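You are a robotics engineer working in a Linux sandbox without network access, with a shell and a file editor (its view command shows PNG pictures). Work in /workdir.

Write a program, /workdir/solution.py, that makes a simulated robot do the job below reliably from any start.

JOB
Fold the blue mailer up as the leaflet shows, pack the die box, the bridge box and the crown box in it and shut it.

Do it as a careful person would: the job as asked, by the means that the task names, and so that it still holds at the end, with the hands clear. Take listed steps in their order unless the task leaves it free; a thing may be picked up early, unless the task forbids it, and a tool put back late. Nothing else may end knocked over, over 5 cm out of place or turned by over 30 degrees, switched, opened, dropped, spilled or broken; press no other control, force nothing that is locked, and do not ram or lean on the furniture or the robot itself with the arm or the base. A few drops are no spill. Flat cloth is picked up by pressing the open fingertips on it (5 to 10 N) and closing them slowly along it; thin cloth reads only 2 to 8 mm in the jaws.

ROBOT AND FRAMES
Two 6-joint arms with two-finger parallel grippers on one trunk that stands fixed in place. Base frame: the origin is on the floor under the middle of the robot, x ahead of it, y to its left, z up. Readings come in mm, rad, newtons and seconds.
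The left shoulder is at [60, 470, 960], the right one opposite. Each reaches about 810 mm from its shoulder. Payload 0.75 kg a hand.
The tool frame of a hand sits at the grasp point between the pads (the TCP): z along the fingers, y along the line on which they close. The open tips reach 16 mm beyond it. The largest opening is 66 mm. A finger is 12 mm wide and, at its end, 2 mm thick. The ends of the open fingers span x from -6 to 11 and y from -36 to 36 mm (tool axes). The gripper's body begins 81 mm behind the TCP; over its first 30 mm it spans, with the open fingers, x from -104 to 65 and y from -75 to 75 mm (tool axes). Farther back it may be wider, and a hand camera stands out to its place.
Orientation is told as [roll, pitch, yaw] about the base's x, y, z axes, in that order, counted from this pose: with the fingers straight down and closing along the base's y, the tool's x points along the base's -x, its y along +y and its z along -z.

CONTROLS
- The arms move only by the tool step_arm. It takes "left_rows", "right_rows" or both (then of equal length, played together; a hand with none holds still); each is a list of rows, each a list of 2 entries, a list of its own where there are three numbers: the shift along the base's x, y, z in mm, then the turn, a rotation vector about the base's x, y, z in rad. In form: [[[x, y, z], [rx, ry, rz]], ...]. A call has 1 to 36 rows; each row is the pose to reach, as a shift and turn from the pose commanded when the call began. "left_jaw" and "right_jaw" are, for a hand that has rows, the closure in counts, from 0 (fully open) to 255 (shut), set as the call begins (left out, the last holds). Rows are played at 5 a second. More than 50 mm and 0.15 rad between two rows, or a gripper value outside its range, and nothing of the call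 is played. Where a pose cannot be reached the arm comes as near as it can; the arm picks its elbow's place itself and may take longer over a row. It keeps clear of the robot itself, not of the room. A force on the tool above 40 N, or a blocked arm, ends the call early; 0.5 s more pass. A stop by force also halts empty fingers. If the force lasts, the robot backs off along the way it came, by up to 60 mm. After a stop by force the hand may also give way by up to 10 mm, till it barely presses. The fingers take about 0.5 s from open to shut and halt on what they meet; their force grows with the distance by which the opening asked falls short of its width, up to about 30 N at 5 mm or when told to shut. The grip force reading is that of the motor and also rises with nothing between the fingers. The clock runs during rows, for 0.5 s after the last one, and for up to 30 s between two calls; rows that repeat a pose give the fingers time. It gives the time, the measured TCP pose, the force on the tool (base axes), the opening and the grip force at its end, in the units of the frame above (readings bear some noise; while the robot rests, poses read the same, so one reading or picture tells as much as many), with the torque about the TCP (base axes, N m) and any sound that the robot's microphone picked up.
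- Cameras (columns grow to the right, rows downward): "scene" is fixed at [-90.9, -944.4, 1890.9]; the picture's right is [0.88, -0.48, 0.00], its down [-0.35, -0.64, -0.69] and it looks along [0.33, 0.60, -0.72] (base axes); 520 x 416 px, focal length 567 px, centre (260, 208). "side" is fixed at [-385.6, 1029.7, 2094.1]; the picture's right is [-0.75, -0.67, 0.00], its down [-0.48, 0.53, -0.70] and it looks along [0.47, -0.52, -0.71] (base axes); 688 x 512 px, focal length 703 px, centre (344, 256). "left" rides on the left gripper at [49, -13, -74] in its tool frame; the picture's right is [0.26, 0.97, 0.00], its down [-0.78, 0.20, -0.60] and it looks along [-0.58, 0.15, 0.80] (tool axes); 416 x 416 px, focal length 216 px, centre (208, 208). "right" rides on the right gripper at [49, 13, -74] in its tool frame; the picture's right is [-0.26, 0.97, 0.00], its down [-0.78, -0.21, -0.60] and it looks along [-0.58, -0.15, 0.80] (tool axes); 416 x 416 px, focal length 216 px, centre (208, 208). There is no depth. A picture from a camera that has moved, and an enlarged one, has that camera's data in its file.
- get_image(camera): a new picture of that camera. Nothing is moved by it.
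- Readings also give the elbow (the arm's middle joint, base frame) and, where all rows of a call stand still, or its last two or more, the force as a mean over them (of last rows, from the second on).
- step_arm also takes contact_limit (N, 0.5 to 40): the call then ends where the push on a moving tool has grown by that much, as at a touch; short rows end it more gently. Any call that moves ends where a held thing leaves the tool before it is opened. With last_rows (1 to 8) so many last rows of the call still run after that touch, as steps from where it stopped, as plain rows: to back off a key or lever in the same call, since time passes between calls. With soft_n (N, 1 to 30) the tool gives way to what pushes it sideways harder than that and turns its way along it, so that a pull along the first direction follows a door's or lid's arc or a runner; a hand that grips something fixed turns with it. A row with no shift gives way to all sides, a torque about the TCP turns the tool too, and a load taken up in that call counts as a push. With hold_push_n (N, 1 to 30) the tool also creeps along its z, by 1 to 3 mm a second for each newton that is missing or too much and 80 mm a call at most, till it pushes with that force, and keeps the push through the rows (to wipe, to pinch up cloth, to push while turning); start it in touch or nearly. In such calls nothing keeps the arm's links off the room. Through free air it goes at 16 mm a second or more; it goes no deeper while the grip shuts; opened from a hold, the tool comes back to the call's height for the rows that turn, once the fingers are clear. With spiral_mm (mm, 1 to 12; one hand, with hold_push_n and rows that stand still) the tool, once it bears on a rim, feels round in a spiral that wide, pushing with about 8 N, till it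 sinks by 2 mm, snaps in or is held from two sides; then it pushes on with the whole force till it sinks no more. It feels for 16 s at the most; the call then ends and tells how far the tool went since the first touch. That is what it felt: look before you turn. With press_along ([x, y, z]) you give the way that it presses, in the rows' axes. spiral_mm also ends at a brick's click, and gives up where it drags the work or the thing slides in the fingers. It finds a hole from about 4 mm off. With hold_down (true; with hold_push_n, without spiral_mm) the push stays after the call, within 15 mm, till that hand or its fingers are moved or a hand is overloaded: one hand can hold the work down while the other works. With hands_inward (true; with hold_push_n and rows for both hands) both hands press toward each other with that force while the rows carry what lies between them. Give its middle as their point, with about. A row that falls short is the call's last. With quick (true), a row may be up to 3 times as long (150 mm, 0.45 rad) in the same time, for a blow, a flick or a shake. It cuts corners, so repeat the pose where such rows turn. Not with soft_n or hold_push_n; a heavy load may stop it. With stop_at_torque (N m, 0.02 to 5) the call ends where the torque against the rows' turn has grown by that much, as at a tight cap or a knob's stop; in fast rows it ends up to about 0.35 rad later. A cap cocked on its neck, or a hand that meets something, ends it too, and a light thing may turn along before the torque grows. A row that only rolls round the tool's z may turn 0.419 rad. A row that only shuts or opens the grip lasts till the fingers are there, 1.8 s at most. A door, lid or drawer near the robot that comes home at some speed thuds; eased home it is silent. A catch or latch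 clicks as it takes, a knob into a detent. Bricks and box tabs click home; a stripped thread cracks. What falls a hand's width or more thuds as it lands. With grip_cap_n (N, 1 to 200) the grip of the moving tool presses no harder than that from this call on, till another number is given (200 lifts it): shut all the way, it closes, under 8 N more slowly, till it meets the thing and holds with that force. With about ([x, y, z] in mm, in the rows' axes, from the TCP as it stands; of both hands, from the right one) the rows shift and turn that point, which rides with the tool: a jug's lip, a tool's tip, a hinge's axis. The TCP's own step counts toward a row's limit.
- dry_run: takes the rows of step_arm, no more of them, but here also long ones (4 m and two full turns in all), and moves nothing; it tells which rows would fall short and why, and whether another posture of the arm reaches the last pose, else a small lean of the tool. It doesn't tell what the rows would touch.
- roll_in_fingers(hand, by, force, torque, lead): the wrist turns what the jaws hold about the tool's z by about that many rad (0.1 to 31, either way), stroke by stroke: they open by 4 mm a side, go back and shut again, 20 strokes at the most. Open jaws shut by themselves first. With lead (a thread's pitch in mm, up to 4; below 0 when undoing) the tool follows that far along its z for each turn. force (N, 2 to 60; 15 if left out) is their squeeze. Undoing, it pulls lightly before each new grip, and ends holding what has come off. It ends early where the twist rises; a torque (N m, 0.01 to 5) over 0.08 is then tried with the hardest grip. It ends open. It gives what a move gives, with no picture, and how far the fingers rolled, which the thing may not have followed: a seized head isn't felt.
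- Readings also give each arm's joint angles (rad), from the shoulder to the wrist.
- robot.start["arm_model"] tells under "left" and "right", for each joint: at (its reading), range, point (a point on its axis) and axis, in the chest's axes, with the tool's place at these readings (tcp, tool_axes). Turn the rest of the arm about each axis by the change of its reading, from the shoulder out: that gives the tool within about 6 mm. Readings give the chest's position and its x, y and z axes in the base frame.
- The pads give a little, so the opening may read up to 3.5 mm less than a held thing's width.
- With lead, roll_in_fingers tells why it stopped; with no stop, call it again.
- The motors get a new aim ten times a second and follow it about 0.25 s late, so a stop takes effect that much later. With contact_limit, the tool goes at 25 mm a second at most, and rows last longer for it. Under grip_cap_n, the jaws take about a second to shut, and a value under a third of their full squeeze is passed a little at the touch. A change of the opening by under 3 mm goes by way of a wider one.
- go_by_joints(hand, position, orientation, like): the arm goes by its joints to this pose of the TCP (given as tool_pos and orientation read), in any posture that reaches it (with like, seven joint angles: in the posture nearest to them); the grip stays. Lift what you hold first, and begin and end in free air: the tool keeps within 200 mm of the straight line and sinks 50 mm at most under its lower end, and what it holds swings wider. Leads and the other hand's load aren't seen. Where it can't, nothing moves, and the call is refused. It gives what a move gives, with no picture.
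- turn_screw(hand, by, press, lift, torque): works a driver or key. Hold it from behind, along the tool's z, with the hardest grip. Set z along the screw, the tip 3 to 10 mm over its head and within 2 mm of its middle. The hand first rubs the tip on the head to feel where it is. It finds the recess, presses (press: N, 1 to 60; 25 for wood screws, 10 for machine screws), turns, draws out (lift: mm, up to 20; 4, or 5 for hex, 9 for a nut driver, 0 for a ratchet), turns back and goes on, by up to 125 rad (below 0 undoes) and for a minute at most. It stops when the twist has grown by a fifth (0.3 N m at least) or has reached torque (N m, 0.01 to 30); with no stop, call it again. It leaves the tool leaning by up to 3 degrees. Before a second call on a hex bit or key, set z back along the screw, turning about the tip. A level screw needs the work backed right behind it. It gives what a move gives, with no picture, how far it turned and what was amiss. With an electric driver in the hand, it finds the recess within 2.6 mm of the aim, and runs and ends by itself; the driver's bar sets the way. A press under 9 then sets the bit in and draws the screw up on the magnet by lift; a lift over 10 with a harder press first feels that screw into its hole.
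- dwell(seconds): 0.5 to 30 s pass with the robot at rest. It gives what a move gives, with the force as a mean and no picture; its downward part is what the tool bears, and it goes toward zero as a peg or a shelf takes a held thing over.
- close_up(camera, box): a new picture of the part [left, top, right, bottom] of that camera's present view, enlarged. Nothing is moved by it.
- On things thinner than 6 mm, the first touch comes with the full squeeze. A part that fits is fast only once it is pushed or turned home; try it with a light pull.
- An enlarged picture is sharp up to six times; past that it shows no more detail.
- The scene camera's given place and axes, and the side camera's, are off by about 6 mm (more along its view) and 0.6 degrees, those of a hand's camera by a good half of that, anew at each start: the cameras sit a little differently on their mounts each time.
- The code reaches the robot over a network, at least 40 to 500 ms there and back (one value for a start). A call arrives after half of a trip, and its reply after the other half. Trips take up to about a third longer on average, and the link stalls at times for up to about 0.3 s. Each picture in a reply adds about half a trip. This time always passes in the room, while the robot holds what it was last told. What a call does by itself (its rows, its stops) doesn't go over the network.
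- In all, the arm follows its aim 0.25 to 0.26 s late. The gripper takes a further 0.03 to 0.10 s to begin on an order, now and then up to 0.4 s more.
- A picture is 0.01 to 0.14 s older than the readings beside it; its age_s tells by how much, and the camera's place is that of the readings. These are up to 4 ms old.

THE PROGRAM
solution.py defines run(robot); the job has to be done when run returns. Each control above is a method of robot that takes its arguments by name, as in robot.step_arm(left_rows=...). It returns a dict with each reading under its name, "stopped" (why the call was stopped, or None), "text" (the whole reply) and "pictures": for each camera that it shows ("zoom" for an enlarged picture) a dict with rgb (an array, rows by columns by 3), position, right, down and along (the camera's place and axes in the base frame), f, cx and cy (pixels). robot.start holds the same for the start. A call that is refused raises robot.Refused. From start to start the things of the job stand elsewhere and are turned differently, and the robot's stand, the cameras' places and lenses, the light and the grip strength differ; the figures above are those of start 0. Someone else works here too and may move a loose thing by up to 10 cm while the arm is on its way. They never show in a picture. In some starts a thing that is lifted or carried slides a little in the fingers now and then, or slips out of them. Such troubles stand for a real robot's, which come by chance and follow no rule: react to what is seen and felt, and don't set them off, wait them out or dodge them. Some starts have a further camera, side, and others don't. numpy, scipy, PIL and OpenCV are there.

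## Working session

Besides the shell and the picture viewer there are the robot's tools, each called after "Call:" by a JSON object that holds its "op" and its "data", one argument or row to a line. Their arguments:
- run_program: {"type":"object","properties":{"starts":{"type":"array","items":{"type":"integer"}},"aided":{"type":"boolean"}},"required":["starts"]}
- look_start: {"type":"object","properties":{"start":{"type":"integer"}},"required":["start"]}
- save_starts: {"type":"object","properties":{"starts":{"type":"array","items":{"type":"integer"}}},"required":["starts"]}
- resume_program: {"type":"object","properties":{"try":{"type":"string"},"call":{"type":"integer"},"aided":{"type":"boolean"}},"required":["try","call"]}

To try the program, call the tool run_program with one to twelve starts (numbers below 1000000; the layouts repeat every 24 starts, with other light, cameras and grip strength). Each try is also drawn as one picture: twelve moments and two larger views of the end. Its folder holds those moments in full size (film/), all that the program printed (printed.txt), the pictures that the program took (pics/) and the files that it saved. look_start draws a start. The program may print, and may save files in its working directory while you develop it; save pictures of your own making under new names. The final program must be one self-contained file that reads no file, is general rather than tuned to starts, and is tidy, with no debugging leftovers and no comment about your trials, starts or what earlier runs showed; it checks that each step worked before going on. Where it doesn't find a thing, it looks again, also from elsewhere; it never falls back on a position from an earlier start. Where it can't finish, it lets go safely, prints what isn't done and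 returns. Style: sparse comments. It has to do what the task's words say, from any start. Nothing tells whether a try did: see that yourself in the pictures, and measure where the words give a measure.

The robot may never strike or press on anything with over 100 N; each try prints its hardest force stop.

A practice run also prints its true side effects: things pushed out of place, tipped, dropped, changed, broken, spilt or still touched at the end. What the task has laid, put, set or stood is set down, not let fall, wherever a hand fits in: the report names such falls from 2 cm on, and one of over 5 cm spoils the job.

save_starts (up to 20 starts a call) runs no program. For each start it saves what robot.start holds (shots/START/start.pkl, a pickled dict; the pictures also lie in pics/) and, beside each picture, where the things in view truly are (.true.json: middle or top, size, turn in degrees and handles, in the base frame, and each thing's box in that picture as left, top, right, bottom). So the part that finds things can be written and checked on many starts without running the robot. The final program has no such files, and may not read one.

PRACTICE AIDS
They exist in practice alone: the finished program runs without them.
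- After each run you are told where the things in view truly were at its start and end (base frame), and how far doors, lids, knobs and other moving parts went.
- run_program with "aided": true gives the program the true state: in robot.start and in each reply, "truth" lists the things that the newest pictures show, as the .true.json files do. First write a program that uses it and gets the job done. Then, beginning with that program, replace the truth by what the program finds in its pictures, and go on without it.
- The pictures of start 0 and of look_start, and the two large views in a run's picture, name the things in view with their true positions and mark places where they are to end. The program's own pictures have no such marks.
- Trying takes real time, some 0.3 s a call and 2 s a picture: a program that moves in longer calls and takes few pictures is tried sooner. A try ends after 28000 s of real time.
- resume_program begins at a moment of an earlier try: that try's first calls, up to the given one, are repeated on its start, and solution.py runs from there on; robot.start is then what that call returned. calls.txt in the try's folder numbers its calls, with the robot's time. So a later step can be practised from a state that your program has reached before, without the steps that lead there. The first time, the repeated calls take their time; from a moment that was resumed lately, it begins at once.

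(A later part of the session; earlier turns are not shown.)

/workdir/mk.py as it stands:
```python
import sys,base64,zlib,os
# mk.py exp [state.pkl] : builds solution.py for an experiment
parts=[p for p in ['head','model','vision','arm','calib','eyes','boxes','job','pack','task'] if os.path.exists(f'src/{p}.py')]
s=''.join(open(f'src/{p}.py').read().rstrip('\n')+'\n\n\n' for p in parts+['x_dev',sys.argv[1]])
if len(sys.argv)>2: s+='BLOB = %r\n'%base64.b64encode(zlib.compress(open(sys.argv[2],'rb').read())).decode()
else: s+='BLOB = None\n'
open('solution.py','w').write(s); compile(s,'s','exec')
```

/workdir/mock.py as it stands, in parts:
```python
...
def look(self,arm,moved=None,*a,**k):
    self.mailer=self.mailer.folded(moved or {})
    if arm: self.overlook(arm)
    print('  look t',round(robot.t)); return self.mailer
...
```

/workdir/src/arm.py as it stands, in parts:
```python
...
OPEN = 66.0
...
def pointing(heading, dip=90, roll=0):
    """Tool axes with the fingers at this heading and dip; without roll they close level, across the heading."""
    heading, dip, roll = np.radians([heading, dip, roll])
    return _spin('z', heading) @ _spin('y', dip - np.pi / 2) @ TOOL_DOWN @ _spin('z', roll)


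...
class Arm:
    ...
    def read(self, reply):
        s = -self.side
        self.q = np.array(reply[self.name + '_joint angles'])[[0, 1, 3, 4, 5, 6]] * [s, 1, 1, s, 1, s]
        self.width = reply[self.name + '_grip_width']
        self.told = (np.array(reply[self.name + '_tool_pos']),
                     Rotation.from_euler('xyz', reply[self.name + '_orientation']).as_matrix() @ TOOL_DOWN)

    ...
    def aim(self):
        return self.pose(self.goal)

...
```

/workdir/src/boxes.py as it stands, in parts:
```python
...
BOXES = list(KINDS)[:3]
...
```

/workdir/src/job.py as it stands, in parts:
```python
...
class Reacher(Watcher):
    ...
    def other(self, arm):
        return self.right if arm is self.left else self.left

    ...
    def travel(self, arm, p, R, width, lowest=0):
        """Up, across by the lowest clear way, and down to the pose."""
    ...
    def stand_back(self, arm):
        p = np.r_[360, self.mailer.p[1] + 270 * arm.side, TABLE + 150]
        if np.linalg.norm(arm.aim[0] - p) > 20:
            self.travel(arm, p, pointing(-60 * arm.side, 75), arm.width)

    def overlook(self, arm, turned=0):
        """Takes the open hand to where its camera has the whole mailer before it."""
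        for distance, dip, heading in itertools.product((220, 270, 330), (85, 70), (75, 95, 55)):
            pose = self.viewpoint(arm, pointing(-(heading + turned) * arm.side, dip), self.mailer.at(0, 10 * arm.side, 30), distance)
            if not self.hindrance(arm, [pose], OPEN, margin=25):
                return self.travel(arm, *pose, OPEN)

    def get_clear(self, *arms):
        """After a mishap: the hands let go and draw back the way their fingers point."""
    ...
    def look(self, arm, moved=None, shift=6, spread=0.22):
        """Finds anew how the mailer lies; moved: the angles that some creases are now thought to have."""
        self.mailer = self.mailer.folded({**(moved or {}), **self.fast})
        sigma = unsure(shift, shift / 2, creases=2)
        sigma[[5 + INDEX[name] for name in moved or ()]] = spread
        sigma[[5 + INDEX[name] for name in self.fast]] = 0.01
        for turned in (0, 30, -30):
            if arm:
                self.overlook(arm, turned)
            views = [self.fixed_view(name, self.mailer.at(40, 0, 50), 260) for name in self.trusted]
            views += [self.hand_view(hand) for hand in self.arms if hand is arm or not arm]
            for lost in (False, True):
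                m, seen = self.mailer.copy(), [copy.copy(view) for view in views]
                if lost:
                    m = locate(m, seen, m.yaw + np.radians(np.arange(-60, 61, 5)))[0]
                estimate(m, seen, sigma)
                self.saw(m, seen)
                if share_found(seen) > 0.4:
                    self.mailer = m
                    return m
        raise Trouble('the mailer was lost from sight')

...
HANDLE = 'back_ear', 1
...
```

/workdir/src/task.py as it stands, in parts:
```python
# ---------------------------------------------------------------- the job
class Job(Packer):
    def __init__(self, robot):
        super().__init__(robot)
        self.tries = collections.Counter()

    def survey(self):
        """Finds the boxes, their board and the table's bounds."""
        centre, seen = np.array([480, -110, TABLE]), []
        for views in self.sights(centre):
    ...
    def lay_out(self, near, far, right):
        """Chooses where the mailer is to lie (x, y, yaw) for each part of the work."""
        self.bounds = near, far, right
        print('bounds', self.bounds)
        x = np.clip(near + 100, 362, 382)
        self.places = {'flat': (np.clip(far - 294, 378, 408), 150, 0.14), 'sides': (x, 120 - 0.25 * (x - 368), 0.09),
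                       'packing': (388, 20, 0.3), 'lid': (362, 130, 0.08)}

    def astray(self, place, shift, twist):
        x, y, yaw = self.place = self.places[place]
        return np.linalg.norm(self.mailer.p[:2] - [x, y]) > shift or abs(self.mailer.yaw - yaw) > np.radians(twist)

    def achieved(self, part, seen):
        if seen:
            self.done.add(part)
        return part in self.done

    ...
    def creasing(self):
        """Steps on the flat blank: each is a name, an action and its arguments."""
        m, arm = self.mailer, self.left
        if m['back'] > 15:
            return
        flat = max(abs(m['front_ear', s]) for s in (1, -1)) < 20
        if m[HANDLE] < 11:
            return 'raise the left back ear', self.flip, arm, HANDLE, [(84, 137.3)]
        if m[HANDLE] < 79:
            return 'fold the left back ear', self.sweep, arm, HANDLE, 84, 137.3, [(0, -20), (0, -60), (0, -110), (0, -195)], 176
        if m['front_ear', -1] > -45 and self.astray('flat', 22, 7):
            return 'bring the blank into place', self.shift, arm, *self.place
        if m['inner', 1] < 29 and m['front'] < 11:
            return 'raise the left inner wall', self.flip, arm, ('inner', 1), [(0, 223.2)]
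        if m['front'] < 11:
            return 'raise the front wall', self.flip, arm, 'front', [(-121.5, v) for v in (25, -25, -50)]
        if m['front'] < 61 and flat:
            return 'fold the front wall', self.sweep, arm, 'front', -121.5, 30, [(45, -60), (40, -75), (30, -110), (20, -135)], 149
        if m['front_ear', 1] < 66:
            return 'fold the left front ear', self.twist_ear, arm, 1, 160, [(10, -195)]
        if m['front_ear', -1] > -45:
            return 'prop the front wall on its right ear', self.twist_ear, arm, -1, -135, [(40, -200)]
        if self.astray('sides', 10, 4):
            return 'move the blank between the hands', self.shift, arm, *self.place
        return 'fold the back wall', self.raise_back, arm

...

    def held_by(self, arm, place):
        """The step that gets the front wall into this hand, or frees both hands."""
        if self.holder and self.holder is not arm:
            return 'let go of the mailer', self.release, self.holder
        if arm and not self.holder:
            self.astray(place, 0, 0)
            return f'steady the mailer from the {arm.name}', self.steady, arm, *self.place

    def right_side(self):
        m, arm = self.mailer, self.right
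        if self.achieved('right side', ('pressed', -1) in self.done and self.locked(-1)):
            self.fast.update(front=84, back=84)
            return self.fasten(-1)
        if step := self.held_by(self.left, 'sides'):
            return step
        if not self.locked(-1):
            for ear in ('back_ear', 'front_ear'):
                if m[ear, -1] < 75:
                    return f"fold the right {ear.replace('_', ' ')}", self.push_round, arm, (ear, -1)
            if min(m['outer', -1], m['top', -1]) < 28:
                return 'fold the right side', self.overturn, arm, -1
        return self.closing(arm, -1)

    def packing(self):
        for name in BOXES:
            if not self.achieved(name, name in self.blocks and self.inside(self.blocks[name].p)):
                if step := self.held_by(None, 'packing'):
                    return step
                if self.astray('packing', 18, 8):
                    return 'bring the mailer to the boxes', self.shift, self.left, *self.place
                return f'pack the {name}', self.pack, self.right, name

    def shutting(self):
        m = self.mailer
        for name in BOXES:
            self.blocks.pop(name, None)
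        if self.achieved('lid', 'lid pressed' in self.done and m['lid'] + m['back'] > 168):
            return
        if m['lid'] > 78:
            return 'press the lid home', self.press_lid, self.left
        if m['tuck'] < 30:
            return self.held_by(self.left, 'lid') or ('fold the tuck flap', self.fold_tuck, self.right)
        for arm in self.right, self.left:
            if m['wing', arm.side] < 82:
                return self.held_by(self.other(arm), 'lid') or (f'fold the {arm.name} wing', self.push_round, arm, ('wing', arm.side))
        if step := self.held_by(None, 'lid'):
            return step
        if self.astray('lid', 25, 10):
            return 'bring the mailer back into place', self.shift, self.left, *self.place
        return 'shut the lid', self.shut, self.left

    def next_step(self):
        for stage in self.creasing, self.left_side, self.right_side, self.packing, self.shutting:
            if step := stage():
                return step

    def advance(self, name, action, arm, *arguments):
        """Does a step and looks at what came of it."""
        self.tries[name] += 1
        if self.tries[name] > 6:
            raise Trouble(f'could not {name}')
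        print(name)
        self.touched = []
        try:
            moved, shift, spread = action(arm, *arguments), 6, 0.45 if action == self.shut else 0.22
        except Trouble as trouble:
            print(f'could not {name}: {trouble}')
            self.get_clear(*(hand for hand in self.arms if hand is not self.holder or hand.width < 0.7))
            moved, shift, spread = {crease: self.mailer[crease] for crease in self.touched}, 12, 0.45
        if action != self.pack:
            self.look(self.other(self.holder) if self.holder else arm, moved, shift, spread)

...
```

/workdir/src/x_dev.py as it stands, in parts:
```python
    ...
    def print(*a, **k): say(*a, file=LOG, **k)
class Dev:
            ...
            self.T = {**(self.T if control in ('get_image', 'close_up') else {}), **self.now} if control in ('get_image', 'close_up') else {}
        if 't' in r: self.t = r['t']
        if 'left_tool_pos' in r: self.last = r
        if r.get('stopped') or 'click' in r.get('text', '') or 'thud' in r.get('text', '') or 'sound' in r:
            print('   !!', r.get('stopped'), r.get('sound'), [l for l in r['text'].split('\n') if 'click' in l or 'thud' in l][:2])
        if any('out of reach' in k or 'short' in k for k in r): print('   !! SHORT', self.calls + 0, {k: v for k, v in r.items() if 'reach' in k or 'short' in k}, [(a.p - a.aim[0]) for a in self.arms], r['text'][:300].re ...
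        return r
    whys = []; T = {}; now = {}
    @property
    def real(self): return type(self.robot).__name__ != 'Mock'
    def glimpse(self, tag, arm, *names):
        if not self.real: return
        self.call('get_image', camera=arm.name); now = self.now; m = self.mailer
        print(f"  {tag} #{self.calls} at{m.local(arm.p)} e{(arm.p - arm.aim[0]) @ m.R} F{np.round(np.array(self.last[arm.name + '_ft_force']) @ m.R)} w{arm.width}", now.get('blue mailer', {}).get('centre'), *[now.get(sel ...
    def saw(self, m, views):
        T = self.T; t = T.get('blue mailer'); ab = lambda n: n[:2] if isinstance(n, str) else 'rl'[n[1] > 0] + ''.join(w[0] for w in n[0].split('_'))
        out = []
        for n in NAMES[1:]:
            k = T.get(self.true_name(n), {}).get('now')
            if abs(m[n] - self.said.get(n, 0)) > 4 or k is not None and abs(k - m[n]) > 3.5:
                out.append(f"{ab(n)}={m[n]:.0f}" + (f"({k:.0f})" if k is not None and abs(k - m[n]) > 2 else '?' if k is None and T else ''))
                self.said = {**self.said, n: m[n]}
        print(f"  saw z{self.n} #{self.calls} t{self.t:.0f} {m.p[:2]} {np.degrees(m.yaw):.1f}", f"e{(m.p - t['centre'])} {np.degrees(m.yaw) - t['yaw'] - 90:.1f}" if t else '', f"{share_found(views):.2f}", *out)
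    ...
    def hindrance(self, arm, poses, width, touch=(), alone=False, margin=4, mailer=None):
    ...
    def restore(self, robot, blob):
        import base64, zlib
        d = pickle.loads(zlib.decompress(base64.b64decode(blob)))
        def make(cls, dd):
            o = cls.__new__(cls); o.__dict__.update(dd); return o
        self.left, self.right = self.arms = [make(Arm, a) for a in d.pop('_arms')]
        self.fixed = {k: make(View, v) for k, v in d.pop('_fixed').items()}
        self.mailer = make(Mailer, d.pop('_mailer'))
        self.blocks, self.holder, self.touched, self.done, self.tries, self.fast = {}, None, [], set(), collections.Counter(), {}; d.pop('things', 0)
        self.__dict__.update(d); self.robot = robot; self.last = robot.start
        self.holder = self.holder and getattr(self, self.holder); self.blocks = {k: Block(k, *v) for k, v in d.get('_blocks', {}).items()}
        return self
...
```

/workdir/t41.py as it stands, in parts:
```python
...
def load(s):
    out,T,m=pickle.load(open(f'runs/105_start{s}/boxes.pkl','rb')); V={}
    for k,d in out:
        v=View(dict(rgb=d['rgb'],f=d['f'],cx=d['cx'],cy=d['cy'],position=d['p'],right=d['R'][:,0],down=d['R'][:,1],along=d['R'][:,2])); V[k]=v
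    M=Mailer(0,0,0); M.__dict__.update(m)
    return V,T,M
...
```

```bash
cd /workdir; python - <<'E'
import pickle
L=pickle.load(open('layouts.pkl','rb'))
for s in range(24):
    l=L[s]; print(s,[round(x) for x in l['mailer']],[round(x) for x in l['bounds']],{k[:3]:([round(x) for x in c],round(y)) for k,(c,y) in l['blocks'].items()})
E
for n in 2 5 3 21 14; do echo == $n; grep -v '^  look\|peek' mock$n.txt | head -40 | cut -c1-220 | awk '!s[$0]++' | tail -14; done
```

```text
0 [394, 269, 11] [286, 746, -166] {'die': ([529, -16], -60), 'bri': ([452, -51], -66), 'cro': ([379, -84], -72), 'boa': ([456, -49], -66)}
1 [328, 133, 8] [278, 706, -270] {'die': ([509, -193], 163), 'bri': ([542, -114], 157), 'cro': ([573, -40], 151), 'boa': ([540, -118], 157)}
2 [359, 93, -28] [238, 690, -322] {'die': ([530, -238], -118), 'bri': ([460, -191], -124), 'cro': ([393, -147], -130), 'boa': ([463, -193], -124)}
3 [399, 325, 24] [290, 734, -166] {'die': ([606, -81], -102), 'bri': ([525, -55], -108), 'cro': ([449, -31], -114), 'boa': ([529, -56], -108)}
4 [378, 133, 19] [238, 690, -318] {'die': ([531, -130], -53), 'bri': ([458, -174], -59), 'cro': ([390, -216], -65), 'boa': ([461, -172], -59)}
5 [389, 149, 9] [286, 762, -282] {'die': ([626, -119], -50), 'bri': ([556, -167], -56), 'cro': ([490, -212], -62), 'boa': ([559, -165], -56)}
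6 [414, 211, 23] [286, 750, -274] {'die': ([568, -33], 41), 'bri': ([616, -103], 34), 'cro': ([661, -169], 28), 'boa': ([614, -100], 34)}
7 [403, 244, -14] [286, 738, -218] {'die': ([592, -89], -93), 'bri': ([508, -76], -99), 'cro': ([429, -64], -105), 'boa': ([512, -77], -99)}
8 [359, 112, 11] [238, 714, -370] {'die': ([586, -234], -56), 'bri': ([511, -273], -63), 'cro': ([440, -310], -69), 'boa': ([515, -271], -63)}
9 [364, 79, 26] [238, 890, -370] {'die': ([528, -155], -58), 'bri': ([452, -193], -64), 'cro': ([380, -228], -70), 'boa': ([456, -191], -64)}
10 [367, 187, 5] [238, 698, -322] {'die': ([488, -231], 112), 'bri': ([570, -207], 106), 'cro': ([647, -185], 100), 'boa': ([566, -208], 106)}
11 [357, 98, -18] [238, 686, -270] {'die': ([601, -196], -76), 'bri': ([516, -207], -83), 'cro': ([437, -217], -89), 'boa': ([520, -206], -83)}
12 [376, 167, -39] [238, 702, -270] {'die': ([616, -217], -98), 'bri': ([534, -197], -104), 'cro': ([456, -178], -110), 'boa': ([538, -198], -104)}
13 [358, 154, 19] [238, 690, -270] {'die': ([534, -37], 20), 'bri': ([555, -119], 14), 'cro': ([574, -197], 8), 'boa': ([554, -115], 14)}
14 [378, 189, -9] [286, 762, -270] {'die': ([393, -116], 88), 'bri': ([478, -128], 81), 'cro': ([557, -139], 75), 'boa': ([474, -127], 81)}
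15 [378, 190, 2] [238, 690, -222] {'die': ([286, -123], 85), 'bri': ([370, -139], 79), 'cro': ([448, -154], 73), 'boa': ([366, -138], 79)}
16 [342, 73, -12] [238, 730, -322] {'die': ([645, -190], -90), 'bri': ([560, -182], -96), 'cro': ([480, -174], -102), 'boa': ([564, -182], -96)}
17 [410, 302, -21] [286, 758, -222] {'die': ([439, -157], 96), 'bri': ([524, -156], 90), 'cro': ([604, -155], 84), 'boa': ([520, -156], 90)}
18 [397, 198, 22] [286, 762, -282] {'die': ([341, -181], 91), 'bri': ([426, -188], 84), 'cro': ([506, -196], 78), 'boa': ([422, -188], 84)}
19 [337, 310, 24] [234, 702, -170] {'die': ([512, -88], -116), 'bri': ([440, -42], -123), 'cro': ([373, 1], -129), 'boa': ([443, -44], -123)}
20 [372, 223, 27] [238, 842, -270] {'die': ([488, -110], -63), 'bri': ([408, -140], -69), 'cro': ([334, -169], -75), 'boa': ([412, -139], -69)}
21 [340, 311, -25] [242, 890, -170] {'die': ([536, -99], -171), 'bri': ([532, -14], -178), 'cro': ([528, 66], 176), 'boa': ([532, -18], -178)}
22 [374, 163, 10] [238, 690, -318] {'die': ([587, -188], -87), 'bri': ([502, -183], -94), 'cro': ([422, -178], -100), 'boa': ([506, -183], -94)}
23 [340, 135, 19] [238, 862, -270] {'die': ([330, -138], 87), 'bri': ([413, -152], 80), 'cro': ([492, -165], 74), 'boa': ([409, -151], 80)}
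== 2
bounds (np.float64(238.0), np.float64(690.0), np.float64(-322.0))
raise the left back ear
rock 54
fold the left back ear
     left z[0.0, -0.42, -0.91]>[0.0, -0.42, -0.91] x[-1. -0.  0.] other at[  0.  -20.    3.6] z[-0.0, 0.42, -0.91] x[ 0.  -0.9 -0.4] gap 40
bring the blank into place
       Counter({'gap45': 1})
could not bring the blank into place: the right hand has no clear way
   MOCK call 44 hands 17 apart
raise the left inner wall
raise the front wall
fold the front wall
       Counter({'the platform': 36, 'q5+': 21, 'q5-': 13, 'q4-': 10, 'q3+': 8, 'q3-': 2})
could not fold the front wall: the hands cannot get at the front
== 5
bounds (np.float64(286.0), np.float64(762.0), np.float64(-282.0))
raise the left back ear
rock 54
fold the left back ear
     left z[-0.0, -0.42, -0.91]>[-0.0, -0.42, -0.91] x[-1.  0.  0.] other at[  0. -20.   4.] z[0.31, 0.39, -0.87] x[-0.5 -0.7 -0.5] gap 36
raise the left inner wall
       Counter({'gap0': 1})
could not raise the left inner wall: the right hand has no clear way
   MOCK call 44 hands 18 apart
raise the front wall
fold the front wall
       Counter({'the platform': 34, 'q5+': 23, 'q5-': 12, 'q4-': 10, 'q3+': 10, 'q3-': 1})
could not fold the front wall: the hands cannot get at the front
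== 3
bounds (np.float64(290.0), np.float64(734.0), np.float64(-166.0))
raise the left back ear
rock 54
fold the left back ear
       Counter({'q5-': 19, 'q3-': 9, 'q5+': 9, 'q4-': 8, 'gap685': 6, 'gap675': 5, 'gap705': 5, 'gap695': 4, 'gap715': 3, 'q3+': 3, 'gap680': 2, 'gap670': 2, 'gap720': 2, 'gap660': 2, 'gap665': 2, 'gap690': 2, 'gap700': 
could not fold the left back ear: the hands cannot get at the ('back_ear', 1)
== 21
rock 54
fold the left back ear
     left z[0.0, -0.42, -0.91]>[0.0, -0.42, -0.91] x[-1. -0. -0.] other at[  -0. -110.    5.] z[-0.31, 0.63, -0.71] x[ 0.3 -0.6 -0.7] gap 128
bring the blank into place
   MOCK call 50 hands 20 apart
raise the left inner wall
       Counter({'gap15': 1})
could not raise the left inner wall: the right hand has no clear way
   MOCK call 51 hands 20 apart
   MOCK call 52 hands 20 apart
   MOCK call 53 hands 20 apart
   MOCK call 54 hands 20 apart
   MOCK call 55 hands 20 apart
   MOCK call 56 hands 20 apart
== 14
hook 50
stand the back wall up
fold the left wall top
     left z[0.17, -0.22, -0.96]>[0.17, -0.05, -0.98] x[ 0.   1.  -0.2] other at[ 58.4 -74.   34.5] z[-0.02, 0.88, -0.47] x[-0.  -0.5 -0.9] gap 106
lock the left side
     left z[0.21, -0.2, -0.96]>[0.21, -0.03, -0.98] x[1.  0.  0.2] other at[ 58.4 -74.   34.5] z[-0.02, 0.88, -0.47] x[-0.  -0.5 -0.9] gap 106
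   MOCK call 162 left body near ('inner', 1)
   MOCK call 163 left body near ('inner', 1)
   MOCK call 164 left body near ('inner', 1)
   MOCK call 165 left body near ('inner', 1)
   MOCK call 166 left body near ('inner', 1)
   MOCK call 167 left body near ('inner', 1)
   MOCK call 168 left body near ('inner', 1)
press the left side home
```

View /workdir/layouts.png

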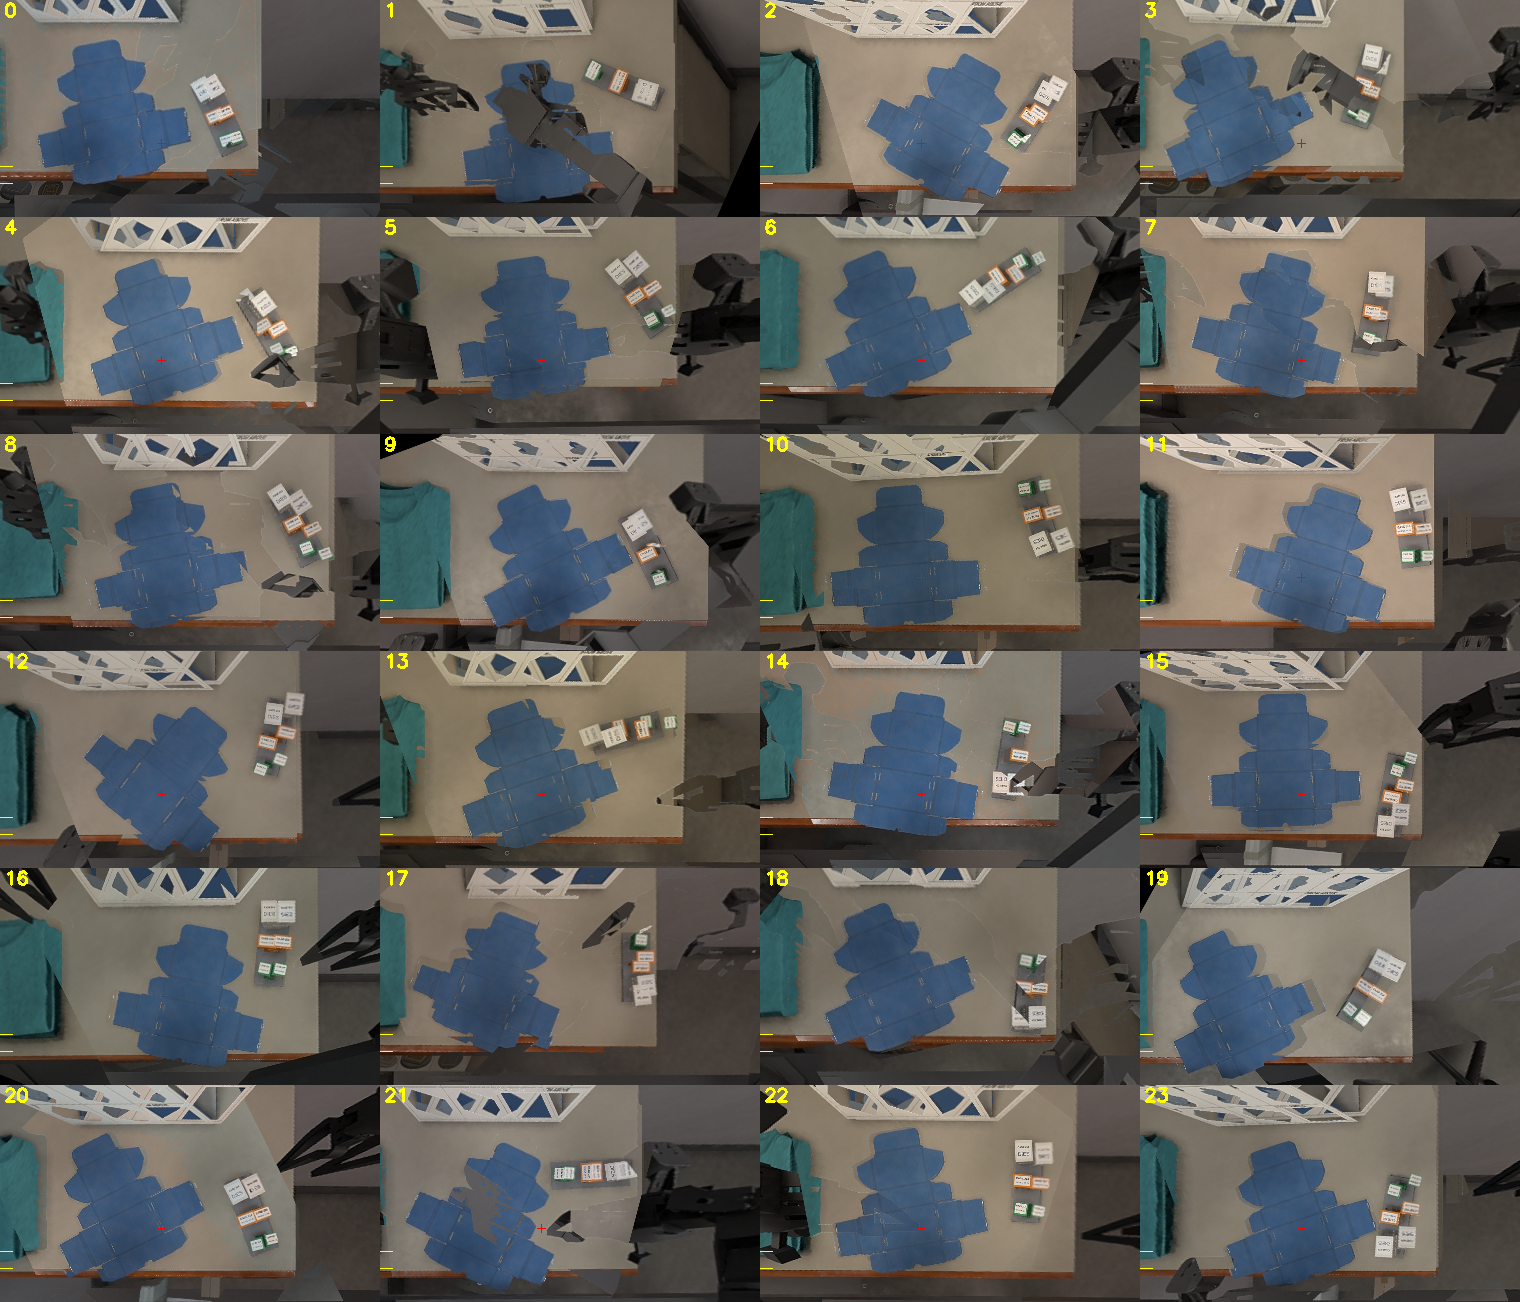

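```bash
cd /workdir; python - <<'E'
import re
s=open('src/job.py').read()
s=s.replace("""        if np.linalg.norm(arm.aim[0] - p) > 20:
            self.travel(arm, p, pointing(-60 * arm.side, 75), arm.width)
""","""        if np.linalg.norm(arm.aim[0] - p) > 20:
            self.travel(arm, p, pointing(-60 * arm.side, 75), arm.width)

    def ease_off(self, arm):
        \"\"\"Lifts a hand that only pressed the card down, and takes it out of the other one's way.\"\"\"
        if arm is not self.holder and arm.force.any():
            with contextlib.suppress(NoWay):
                self.stand_back(arm)
""")
s=s.replace("""            if arm:
                self.overlook(arm, turned)
""","""            if arm:
                self.ease_off(self.other(arm))
                self.overlook(arm, turned)
""")
s=s.replace("""            if not self.hindrance(arm, [pose], OPEN, margin=25):
                return self.travel(arm, *pose, OPEN)
""","""            if not self.hindrance(arm, [pose], OPEN, margin=25):
                with contextlib.suppress(NoWay):
                    return self.travel(arm, *pose, OPEN)
""")
open('src/job.py','w').write(s)
s=open('src/task.py').read()
s=s.replace("""        self.tries = collections.Counter()
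""","""        self.tries, self.cramped = collections.Counter(), False
""")
s=s.replace("""class Job(Packer):""","""NUDGES = np.array([(0, 0, 0), (7, 0, 0), (-9, 0, 0), (0, -12, 0), (0, 12, 0), (0, 0, 0.07), (0, 0, -0.07)])


class Job(Packer):""")
s=s.replace("(np.clip(far - 294, 378, 408), 150, 0.14)","(406, 150, 0.14)")
s=s.replace("""    def astray(self, place, shift, twist):
        x, y, yaw = self.place = self.places[place]
        return""","""    @property
    def place(self):
        return self.places[self.station] + NUDGES[max(0, self.tries[self.station] - 1) % len(NUDGES)]

    def astray(self, shift, twist):
        x, y, yaw = self.place
        return""")
s=s.replace("""        m, arm = self.mailer, self.left
        if m['back'] > 15:
            return
""","""        m, arm, self.station = self.mailer, self.left, 'flat'
        if m['back'] > 15:
            return
""")
s=s.replace("[(0, -20), (0, -60), (0, -110), (0, -195)], 176","BRACES, 176")
s=s.replace("NUDGES = ","BRACES = (0, -20), (0, -60), (0, -110), (0, -195), (-40, -210)\nNUDGES = ",1)
s=s.replace("self.astray('flat', 22, 7)","self.astray(20, 7)")
s=s.replace("        if self.astray('sides', 10, 4):","        self.station = 'sides'\n        if self.astray(10, 4):")
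s=s.replace("""        m, arm = self.mailer, self.left
        if self.achieved('left side'""","""        m, arm, self.station = self.mailer, self.left, 'sides'
        if self.achieved('left side'""")
s=s.replace("def held_by(self, arm, place):","def held_by(self, arm):").replace("            self.astray(place, 0, 0)\n","")
s=s.replace("self.held_by(self.left, 'sides')","self.held_by(self.left)").replace("self.held_by(None, 'packing')","self.held_by(None)").replace("self.astray('packing', 18, 8)","self.astray(18, 8)")
s=s.replace("""    def packing(self):
""","""    def packing(self):
        self.station = 'packing'
""")
s=s.replace("""        m = self.mailer
        for name in BOXES:
            self.blocks.pop""","""        m, self.station = self.mailer, 'lid'
        for name in BOXES:
            self.blocks.pop""")
s=s.replace(", 'lid') or",") or").replace("self.held_by(None, 'lid')","self.held_by(None)").replace("self.astray('lid', 25, 10)","self.astray(25, 10)")
s=s.replace("""            if step := stage():
                return step
""","""            if step := stage():
                if self.cramped:
                    return self.held_by(None) or (f'make room to {step[0]}', self.shift, self.left, *self.place)
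                return step
""")
s=s.replace("""        self.touched = []
        try:""","""        self.touched, self.cramped = [], self.cramped and action == self.release
        try:""")
s=s.replace("""            print(f'could not {name}: {trouble}')
""","""            print(f'could not {name}: {trouble}')
            self.cramped = isinstance(trouble, NoWay) and action != self.shift and self.mailer[HANDLE] > 50
            self.tries[self.station] += isinstance(trouble, NoWay)
""")
open('src/task.py','w').write(s)
s=open('src/x_dev.py').read()
s=s.replace("self.blocks, self.holder, self.touched, self.done, self.tries, self.fast = {}, None, [], set(), collections.Counter(), {};","self.blocks, self.holder, self.touched, self.done, self.tries, self.fast, self.cramped = {}, None, [], set(), collections.Counter(), {}, False;")
open('src/x_dev.py','w').write(s)
s=open('mock.py').read()
s=s.replace("    if arm: self.overlook(arm)","    if arm: self.ease_off(self.other(arm)); self.overlook(arm)")
open('mock.py','w').write(s)
E
python mk.py e49; (python mockall.py 2 4 5 11 13 15 22 > a.txt &  python mockall.py 3 21 8 10 12 17 > b.txt; wait); cat a.txt b.txt | cut -c1-330
```

```text
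2 ok 771 {} {'lock the left side': ["left body near ('inner',"], 'lock the right side': ["right body near ('inner',"], 'bring the mailer to the boxe': ['hands 21 apart', 'hands 22 apart']}
4 ok 781 {} {'lock the left side': ["left body near ('inner',"], 'lock the right side': ["right body near ('inner',"], 'bring the mailer to the boxe': ['hands 21 apart', 'hands 22 apart']}
5 ok 807 {'fold the front wall': 2} {'fold the front wall': ['hands 18 apart'], 'lock the left side': ["left body near ('inner',"], 'fold the right back ear': ['hands 20 apart'], 'lock the right side': ["right body near ('inner',"], 'pack the die box': ['right joint limit [']}
11 ok 766 {} {'lock the left side': ["left body near ('inner',"], 'lock the right side': ["right body near ('inner',"], 'bring the mailer to the boxe': ['hands 21 apart', 'hands 22 apart']}
13 ok 801 {} {'lock the left side': ["left body near ('inner',"], 'lock the right side': ["right body near ('inner',"], 'bring the mailer to the boxe': ['hands 21 apart', 'hands 22 apart'], 'pack the die box': ['right joint limit [', "right body near ('wing',"]}
15 ok 802 {} {'lock the left side': ["left body near ('inner',"], 'lock the right side': ["right body near ('inner',"], 'bring the mailer to the boxe': ['hands 21 apart', 'hands 22 apart']}
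22 ok 767 {} {'lock the left side': ["left body near ('inner',"], 'lock the right side': ["right body near ('inner',"], 'bring the mailer to the boxe': ['hands 21 apart', 'hands 22 apart']}
3 Trouble('could not fold the left front ear') 252 {'fold the left front ear': 7, 'flat': 6, 'make room to fold the left front ear': 5} {}
21 Trouble('could not pack the bridge box') 667 {'pack the bridge box': 7, 'packing': 6, 'make room to pack the bridge box': 5} {'prop the front wall on its r': ['hands 22 apart'], 'lock the left side': ["left body near ('inner',"], 'lock the right side': ["right body near ('inner',"], 'bring the mailer to the boxe': ['hands 20 
8 ok 784 {} {'lock the left side': ["left body near ('inner',"], 'lock the right side': ["right body near ('inner',"], 'bring the mailer to the boxe': ['hands 20 apart', 'hands 22 apart']}
10 ok 774 {} {'lock the left side': ["left body near ('inner',"], 'lock the right side': ["right body near ('inner',"], 'bring the mailer to the boxe': ['hands 20 apart', 'hands 22 apart']}
12 ok 765 {} {'lock the left side': ["left body near ('inner',"], 'lock the right side': ["right body near ('inner',"], 'bring the mailer to the boxe': ['hands 20 apart', 'hands 22 apart']}
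17 ok 781 {} {'lock the left side': ["left body near ('inner',"], 'fold the right back ear': ['hands 20 apart'], 'lock the right side': ["right body near ('inner',"]}
```

Call:
{"op": "run_program", "data": {
  "starts": [8,12],
  "aided": true
}}

```text
start 8: the program ran to its end; ended at 602 s after 406 calls; force stops 5, the hardest at 42 N; side effects: case mailer back is still touched; picture: runs/108_start8/film.png
truly, at the start (base frame, mm): blue mailer middle [359.0, 112.0, 741.0], turned -79.0 degrees; die box middle [586.0, -234.0, 755.0], turned -56.0 degrees; blue mailer inside top [362.0, 113.0, 743.0], turned -79.0 degrees; bridge box middle [511.0, -273.0, 754.0], turned -63.0 degrees; crown box middle [440.0, -310.0, 754.0], turned -69.0 degrees; blue mailer front wall middle [272.0, 95.0, 741.0], turned to 0.0 degrees (shut 90.0, open 0.0); blue mailer back wall middle [446.0, 129.0, 741.0], turned to -0.0 degrees (shut 90.0, open 0.0); blue mailer right outer wall middle [382.0, -7.0, 741.0], turned to -0.0 degrees (shut 90.0, open 0.0); blue mailer left outer wall middle [335.0, 231.0, 741.0], turned to -0.0 degrees (shut 90.0, open 0.0); blue mailer right front ear middle [294.0, -13.0, 741.0], turned to -0.0 degrees (shut 90.0, open 0.0); blue mailer left front ear middle [251.0, 203.0, 741.0], turned to -0.0 degrees (shut 90.0, open 0.0); blue mailer right back ear middle [466.0, 21.0, 741.0], turned to 0.0 degrees (shut 90.0, open 0.0); blue mailer right wall top middle [389.0, -42.0, 741.0], turned to 0.0 degrees (shut 90.0, open 0.0); blue mailer left back ear middle [423.0, 237.0, 741.0], turned to 0.0 degrees (shut 90.0, open 0.0); blue mailer left wall top middle [328.0, 266.0, 741.0], turned to 0.0 degrees (shut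 90.0, open 0.0); blue mailer right inner wall middle [396.0, -76.0, 741.0], turned to 0.0 degrees (shut 90.0, open 0.0)
truly, at the end (base frame, mm): blue mailer middle [363.0, 93.0, 742.0], turned -84.0 degrees; die box middle [586.0, -234.0, 755.0], turned -56.0 degrees; blue mailer inside top [366.0, 94.0, 743.0], turned -84.0 degrees; bridge box middle [511.0, -273.0, 754.0], turned -63.0 degrees; crown box middle [440.0, -310.0, 754.0], turned -69.0 degrees; blue mailer right back ear middle [432.0, -10.0, 773.0], turned to -1.1 degrees (shut 90.0, open 0.0); blue mailer right outer wall middle [375.0, -27.0, 742.0], turned to 0.2 degrees (shut 90.0, open 0.0); blue mailer back wall middle [420.0, 99.0, 774.0], turned to 87.8 degrees (shut 90.0, open 0.0); blue mailer right lid wing middle [434.0, -1.0, 862.0], turned to 1.0 degrees (shut 90.0, open 0.0); blue mailer right wall top middle [379.0, -63.0, 742.0], turned to 0.1 degrees (shut 90.0, open 0.0); blue mailer lid middle [423.0, 100.0, 862.0], turned to -0.4 degrees (shut 90.0, open 0.0); blue mailer tuck flap middle [427.0, 100.0, 945.0], turned to -0.0 degrees (shut 90.0, open 0.0); blue mailer right inner wall middle [383.0, -98.0, 743.0], turned to 0.4 degrees (shut 90.0, open 0.0); blue mailer left lid wing middle [413.0, 200.0, 862.0], turned to 0.4 degrees (shut 90.0, open 0.0); blue mailer left inner wall middle [351.0, 206.0, 821.0], turned to 76.2 degrees (shut 90.0, open 0.0); blue mailer right front ear middle [291.0, -11.0, 770.0], turned to -62.2 degrees (shut 90.0, open 0.0)
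truly, parts that move: blue mailer front wall turns from 90 (shut) to 0 (open) degrees: 0 at the start, 0 to 89.7 on the way, 82.2 at the end; blue mailer back wall turns from 90 (shut) to 0 (open) degrees: -0 at the start, -0.4 to 88.3 on the way, 87.8 at the end; blue mailer right outer wall turns from 90 (shut) to 0 (open) degrees: -0 at the start, -1.7 to 1.1 on the way, 0.2 at the end; blue mailer left outer wall turns from 90 (shut) to 0 (open) degrees: -0 at the start, -0.2 to 90.5 on the way, 71.8 at the end; blue mailer right front ear turns from 90 (shut) to 0 (open) degrees: -0 at the start, -134.2 to 5 on the way, -62.2 at the end; blue mailer left front ear turns from 90 (shut) to 0 (open) degrees: -0 at the start, -1.1 to 156.8 on the way, 81.7 at the end; blue mailer right back ear turns from 90 (shut) to 0 (open) degrees: 0 at the start, -1.4 to 1.1 on the way, -1.1 at the end; blue mailer right wall top turns from 90 (shut) to 0 (open) degrees: 0 at the start, -0.4 to 1.1 on the way, 0.1 at the end
FAILED 406 Trouble('could not lock the left side') {'raise the left inner wall': 2, 'raise the front wall': 3, 'fold the left wall top': 2, 'lock the left side': 7}

start 12: the program ran to its end; ended at 1048 s after 744 calls; force stops 0; side effects: none; picture: runs/108_start12/film.png
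truly, at the start (base frame, mm): blue mailer middle [376.0, 167.0, 741.0], turned -129.0 degrees; die box middle [616.0, -217.0, 755.0], turned -98.0 degrees; blue mailer inside top [380.0, 165.0, 743.0], turned -129.0 degrees; bridge box middle [534.0, -197.0, 754.0], turned -104.0 degrees; crown box middle [456.0, -178.0, 754.0], turned -110.0 degrees; blue mailer right outer wall middle [300.0, 73.0, 741.0], turned to -0.0 degrees (shut 90.0, open 0.0); blue mailer right wall top middle [278.0, 45.0, 741.0], turned to -0.0 degrees (shut 90.0, open 0.0); blue mailer right front ear middle [239.0, 137.0, 741.0], turned to -0.0 degrees (shut 90.0, open 0.0); blue mailer right inner wall middle [255.0, 18.0, 741.0], turned to 0.0 degrees (shut 90.0, open 0.0); dispatch board middle [539.0, -198.0, 742.0], turned -104.0 degrees; blue mailer right back ear middle [375.0, 27.0, 741.0], turned to 0.0 degrees (shut 90.0, open 0.0); blue mailer front wall middle [307.0, 223.0, 741.0], turned to 0.0 degrees (shut 90.0, open 0.0); blue mailer right lid wing middle [450.0, -22.0, 741.0], turned to 0.0 degrees (shut 90.0, open 0.0); blue mailer back wall middle [446.0, 111.0, 741.0], turned to -0.0 degrees (shut 90.0, open 0.0); blue mailer lid middle [514.0, 56.0, 741.0], turned to -0.0 degrees (shut 90.0, open 0.0); blue mailer left front ear middle [378.0, 308.0, 741.0], turned to -0.0 degrees (shut 90.0, open 0.0)
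truly, at the end (base frame, mm): blue mailer middle [358.0, 124.0, 741.0], turned -86.0 degrees; die box middle [356.0, 165.0, 753.0], turned -86.0 degrees; blue mailer inside top [362.0, 125.0, 743.0], turned -86.0 degrees; bridge box middle [388.0, 96.0, 752.0], turned -85.0 degrees; crown box middle [337.0, 95.0, 752.0], turned 94.0 degrees; blue mailer left wall top middle [352.0, 209.0, 807.0], turned to 83.7 degrees (shut 90.0, open 0.0); blue mailer right wall top middle [364.0, 39.0, 807.0], turned to 81.6 degrees (shut 90.0, open 0.0); blue mailer left outer wall middle [352.0, 213.0, 774.0], turned to 89.5 degrees (shut 90.0, open 0.0); blue mailer left back ear middle [387.0, 212.0, 775.0], turned to 89.4 degrees (shut 90.0, open 0.0); blue mailer left lid wing middle [361.0, 201.0, 782.0], turned to 91.4 degrees (shut 90.0, open 0.0); blue mailer left inner wall middle [352.0, 206.0, 775.0], turned to 95.6 degrees (shut 90.0, open 0.0); blue mailer right outer wall middle [365.0, 36.0, 774.0], turned to 89.6 degrees (shut 90.0, open 0.0); blue mailer right front ear middle [329.0, 37.0, 775.0], turned to 89.4 degrees (shut 90.0, open 0.0); blue mailer left front ear middle [317.0, 207.0, 775.0], turned to 89.4 degrees (shut 90.0, open 0.0); blue mailer right inner wall middle [364.0, 43.0, 776.0], turned to 97.7 degrees (shut 90.0, open 0.0); blue mailer right lid wing middle [372.0, 48.0, 782.0], turned to 90.0 degrees (shut 90.0, open 0.0)
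truly, parts that move: blue mailer right outer wall turns from 90 (shut) to 0 (open) degrees: -0 at the start, -1.7 to 90.4 on the way, 89.6 at the end; blue mailer right wall top turns from 90 (shut) to 0 (open) degrees: -0 at the start, -0.5 to 89.4 on the way, 81.6 at the end; blue mailer right front ear turns from 90 (shut) to 0 (open) degrees: -0 at the start, -135.3 to 158.6 on the way, 89.4 at the end; blue mailer right inner wall turns from 90 (shut) to 0 (open) degrees: 0 at the start, -0.2 to 111.3 on the way, 97.7 at the end; blue mailer right back ear turns from 90 (shut) to 0 (open) degrees: 0 at the start, 0 to 170.5 on the way, 89.4 at the end; blue mailer front wall turns from 90 (shut) to 0 (open) degrees: 0 at the start, 0 to 88.6 on the way, 83.4 at the end; blue mailer right lid wing turns from 90 (shut) to 0 (open) degrees: 0 at the start, -1.3 to 172 on the way, 90 at the end; blue mailer back wall turns from 90 (shut) to 0 (open) degrees: -0 at the start, -0.2 to 88.2 on the way, 83.5 at the end
DONE 744 72 {'raise the left inner wall': 2, 'raise the front wall': 3, 'lock the left side': 2, 'let go of the mailer': 4, 'steady the mailer from the left': 4, 'make room to steady the mailer from the left': 2, 'lock the right side': 2}
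```

```bash
cd /workdir; cat > lg.py <<'E'
# python lg.py RUN [from-regex] [n] [-v]: compact log
import sys,re
a=[x for x in sys.argv[1:] if x!='-v']; v='-v' in sys.argv
L=open(f'runs/{a[0]}/log.txt').read().split('\n')
if len(a)>1: L=L[next(i for i,l in enumerate(L) if re.search(a[1],l)):]
if not v: L=[l for l in L if not l.startswith('  ') or l.startswith(('  saw','   !!','       Counter','  spot'))]
print('\n'.join(re.sub(r'\s+',' ',l)[:200] if l.startswith(' ') else l[:200] for l in L[:int(a[2]) if len(a)>2 else 999]))
E
python lg.py 108_start12
```

```text
calibration misfit [0.3 0.6 0.4 0.7 0.4 0.4 0.6 0.6 0.6 0.5]
 spot bridge box [ 538. -193.6 745. ] 76 e[4. 3.4] -0 z754.0 tilt0
 spot die box [ 620. -214.2 745. ] 82 e[4. 2.8] 0 z755.0 tilt0
 spot crown box [ 460.1 -174.2 745. ] 70 e[4.1 3.8] -0 z754.0 tilt0
 spot board [ 542.5 -196. 740. ] 77 e[3.5 2. ] 1 z742.0 tilt0
bounds (np.float64(242.0), np.float64(710.0), np.float64(-270.0))
 saw z0 #32 t42 [380.4 169.4] -38.9 e[4.4 2.4 0.5] 0.1 0.83
raise the left back ear
rock 54
 saw z1 #49 t70 [363.1 137.1] -34.8 e[ 4.1 2.1 -0.5] 0.2 0.86 lbe=21
fold the left back ear
 saw z2 #63 t97 [362.6 136.1] -34.8 e[4.6 2.1 0.5] 0.2 0.86 lbe=86(88)
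bring the blank into place
 saw z3 #75 t113 [401.5 150.2] 6.5 e[4.5 2.2 0.5] 0.5 0.87
raise the left inner wall
rock 54
 saw z4 #88 t139 [405.3 146.9] 8.3 e[ 4.3 1.9 -0.5] 0.3 0.88 li=22
raise the left inner wall
rock 54
 saw z5 #104 t167 [405.2 148.8] 8.8 e[ 4.2 2.8 -0.5] -0.2 0.89 li=37
raise the front wall
rock 54
 saw z6 #121 t192 [408.9 156.3] 6.6 e[ 3.9 2.3 -0.5] -0.4 0.89
raise the front wall
rock 54
 saw z7 #138 t219 [413.3 163.8] 4.5 e[ 4.3 1.8 -0.5] 0.5 0.88
raise the front wall
rock 54
 saw z8 #154 t245 [415.7 164.2] 4.3 e[ 3.7 2.2 -0.5] 0.3 0.84 fr=22
fold the front wall
 saw z9 #166 t267 [416.2 164.4] 4.0 e[ 3.2 2.4 -0.5] 0.0 0.84 fr=71
fold the left front ear
 saw z10 #185 t305 [416.6 165.7] 4.3 e[ 3.6 1.7 -0.5] 0.3 0.84 lfe=82
prop the front wall on its right ear
 saw z11 #203 t338 [416.1 169.5] 5.2 e[ 4.1 2.5 -2.5] 0.2 0.83 fr=80(78) rfe=-62(-66)
move the blank between the hands
 saw z12 #215 t352 [360. 120.8] 4.9 e[ 4. 2.8 -2.5] -0.1 0.79
fold the back wall
 Counter({'the platform': 3, 'q1+': 2, 'q2-': 2, 'q5-': 1, "body ('front_ear', 1)": 1, 'body front': 1})
 Counter({'q4-': 4, 'q5+': 2, 'q2-': 2, 'q5-': 1, "finger ('front_ear', 1)": 1})
 Counter({'the platform': 2, 'q1+': 2, 'q2-': 2, 'q5-': 1, 'the table': 1, "body ('front_ear', 1)": 1, 'body front': 1})
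 Counter({'q4-': 5, 'q2-': 2, 'q5-': 1, 'q1+': 1, 'q5+': 1})
 saw z13 #239 t383 [356.3 115.5] 5.6 e[ 4.3 1.5 -1.5] -0.4 0.74 ba=68 lbe=81
fold the left outer wall
hook 50
 saw z14 #251 t406 [354.9 115.7] 6.1 e[ 3.9 1.7 -0.5] 0.1 0.74 lbe=81(88) lo=44?
stand the back wall up
 saw z15 #256 t412 [347.5 108.8] 8.2 e[ 4.5 0.8 -0.5] 0.2 0.58 fr=84? ba=87 lbe=82(88)
fold the left wall top
 saw z16 #280 t432 [346.2 105.7] 9.7 e[ 4.2 1.7 -0.5] -0.3 0.69 lo=49? lt=48?
lock the left side
 !! stopped in row 2 (left hand): the held thing left the tool; the commanded pose is now the measured one None []
could not lock the left side: a move was cut short: stopped in row 2 (left hand): the held thing left the tool; the commanded pose is now the measured one
 saw z17 #299 t457 [345.6 109.2] 8.5 e[ 4.6 2.2 -0.5] -0.5 0.53 lo=89? lt=91(70) li=43? rfe=-60(-65)
lock the left side
 saw z18 #324 t491 [343.6 109.7] 8.5 e[ 3.6 1.7 -0.5] 0.5 0.51 lfe=82(90) lt=79(73) li=107
press the left side home
 !! None None ['heard: click, click']
 saw z19 #336 t506 [344. 109.1] 8.5 e[ 4. 1.1 -0.5] 0.5 0.57 lfe=83(90) lt=86 li=94
let go of the mailer
 saw z20 #344 t521 [344.2 109.7] 8.6 e[4.2 1.7 0.5] 0.6 0.70 lfe=89 lbe=90?
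steady the mailer from the left
 Counter({'the platform': 8})
could not steady the mailer from the left: the hands cannot get at the front
 saw z21 #348 t525 [345. 109.1] 8.5 e[5. 1.1 0.5] 0.5 0.69
make room to steady the mailer from the left
 saw z22 #363 t543 [361.6 123.4] 5.6 e[4.6 1.4 0.5] -0.4 0.63
steady the mailer from the left
 saw z23 #375 t560 [362. 121.9] 5.0 e[4. 1.9 0.5] 0.0 0.69
fold the right back ear
 saw z24 #385 t582 [362.7 121.6] 5.0 e[3.7 2.6 0.5] -0.0 0.69 ba=83 rbe=90
fold the right front ear
 saw z25 #395 t597 [362. 122.7] 5.0 e[3. 3.7 0.5] -0.0 0.66 rfe=86(83)
fold the right side
 saw z27 #422 t628 [365.7 120.3] 5.3 e[3.7 2.3 0.5] 0.3 0.61 ro=45? rt=45(48) ri=27(13)
lock the right side
 saw z28 #449 t661 [362.1 117. ] 3.8 e[ 4.1 3. -0.5] -0.2 0.58 ro=52? rt=50 ri=64
lock the right side
 saw z29 #476 t694 [362.5 117.5] 4.0 e[3.5 2.5 0.5] 0.0 0.58 ro=90? rt=85(77) ri=101
press the right side home
 !! None None ['heard: click, click']
 saw z30 #489 t708 [362.1 117.9] 4.0 e[3.1 2.9 0.5] -0.0 0.56 ri=103(98)
let go of the mailer
 saw z31 #497 t721 [363.1 117.5] 3.5 e[5.1 2.5 0.5] -0.5 0.55 ri=95?
bring the mailer to the boxes
 saw z32 #511 t737 [387.3 15.6] 18.2 e[5.3 2.6 0.5] 0.2 0.58
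pack the die box
 spot die box [ 619.8 -211.8 745. ] 83 e[3.8 5.2] 1 z755.0 tilt0
 saw z33 #531 t759 [386.3 16.1] 18.4 e[4.3 3.1 0.5] 0.4 0.53
 spot die box [374.5 46.7 743. ] 106 local[-1.6 32.8] e[3.5 1.7] -1 z753.0 tilt0
pack the bridge box
 spot bridge box [ 537.4 -193.4 745. ] 76 e[3.4 3.6] -0 z754.0 tilt0
 saw z34 #560 t788 [386.8 15.5] 18.3 e[3.8 2.5 0.5] 0.3 0.60
 spot bridge box [422.2 -3. 743. ] 109 local[ 27.8 -28.6] e[3.2 4. ] -0 z752.0 tilt0
pack the crown box
 spot crown box [ 460.2 -175.4 745. ] 70 e[4.2 2.6] -0 z754.0 tilt0
 saw z35 #590 t828 [386.8 16.1] 18.3 e[3.8 3.1 0.5] 0.3 0.61
 spot crown box [374.9 -17.8 743. ] 109 local[-21.9 -28.4] e[4.9 3.2] 0 z752.0 tilt0
steady the mailer from the left
 Counter({'q4-': 4, 'q5-': 4})
could not steady the mailer from the left: the hands cannot get at the front
 saw z36 #613 t852 [386.6 16.5] 18.3 e[4.6 3.5 0.5] 0.3 0.65
make room to steady the mailer from the left
 saw z37 #628 t872 [363.3 126.9] 4.7 e[4.3 2.9 0.5] -0.3 0.53
steady the mailer from the left
 saw z38 #641 t890 [358.1 130.9] 4.2 e[ 3.1 3.9 -1.5] 0.2 0.54
fold the tuck flap
 saw z39 #659 t922 [360.3 130.8] 5.1 e[ 3.3 2.8 -0.5] 0.1 0.57 tu=46(42)
fold the right wing
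 saw z40 #669 t941 [363.6 132.3] 6.5 e[ 3.6 2.3 -0.5] 0.5 0.53 rw=91
let go of the mailer
 saw z41 #677 t954 [363.8 129.5] 5.6 e[4.8 0.5 0.5] -0.4 0.57
steady the mailer from the right
 saw z42 #690 t969 [362.1 130.5] 4.6 e[ 4.1 1.5 -0.5] -0.4 0.55
fold the left wing
 saw z43 #700 t987 [363.6 129.8] 3.3 e[ 3.6 2.8 -0.5] 0.3 0.47 lw=90
let go of the mailer
 saw z44 #708 t999 [362.5 126.3] 4.4 e[4.5 3.3 0.5] 0.4 0.58
shut the lid
 saw z45 #733 t1033 [363.5 125.1] 4.3 e[4.5 2.1 0.5] 0.3 0.55 li=92(89) tu=85
press the lid home
 saw z46 #743 t1044 [362.4 126.3] 4.3 e[4.4 2.3 0.5] 0.3 0.55 li=96 tu=85(82)
```

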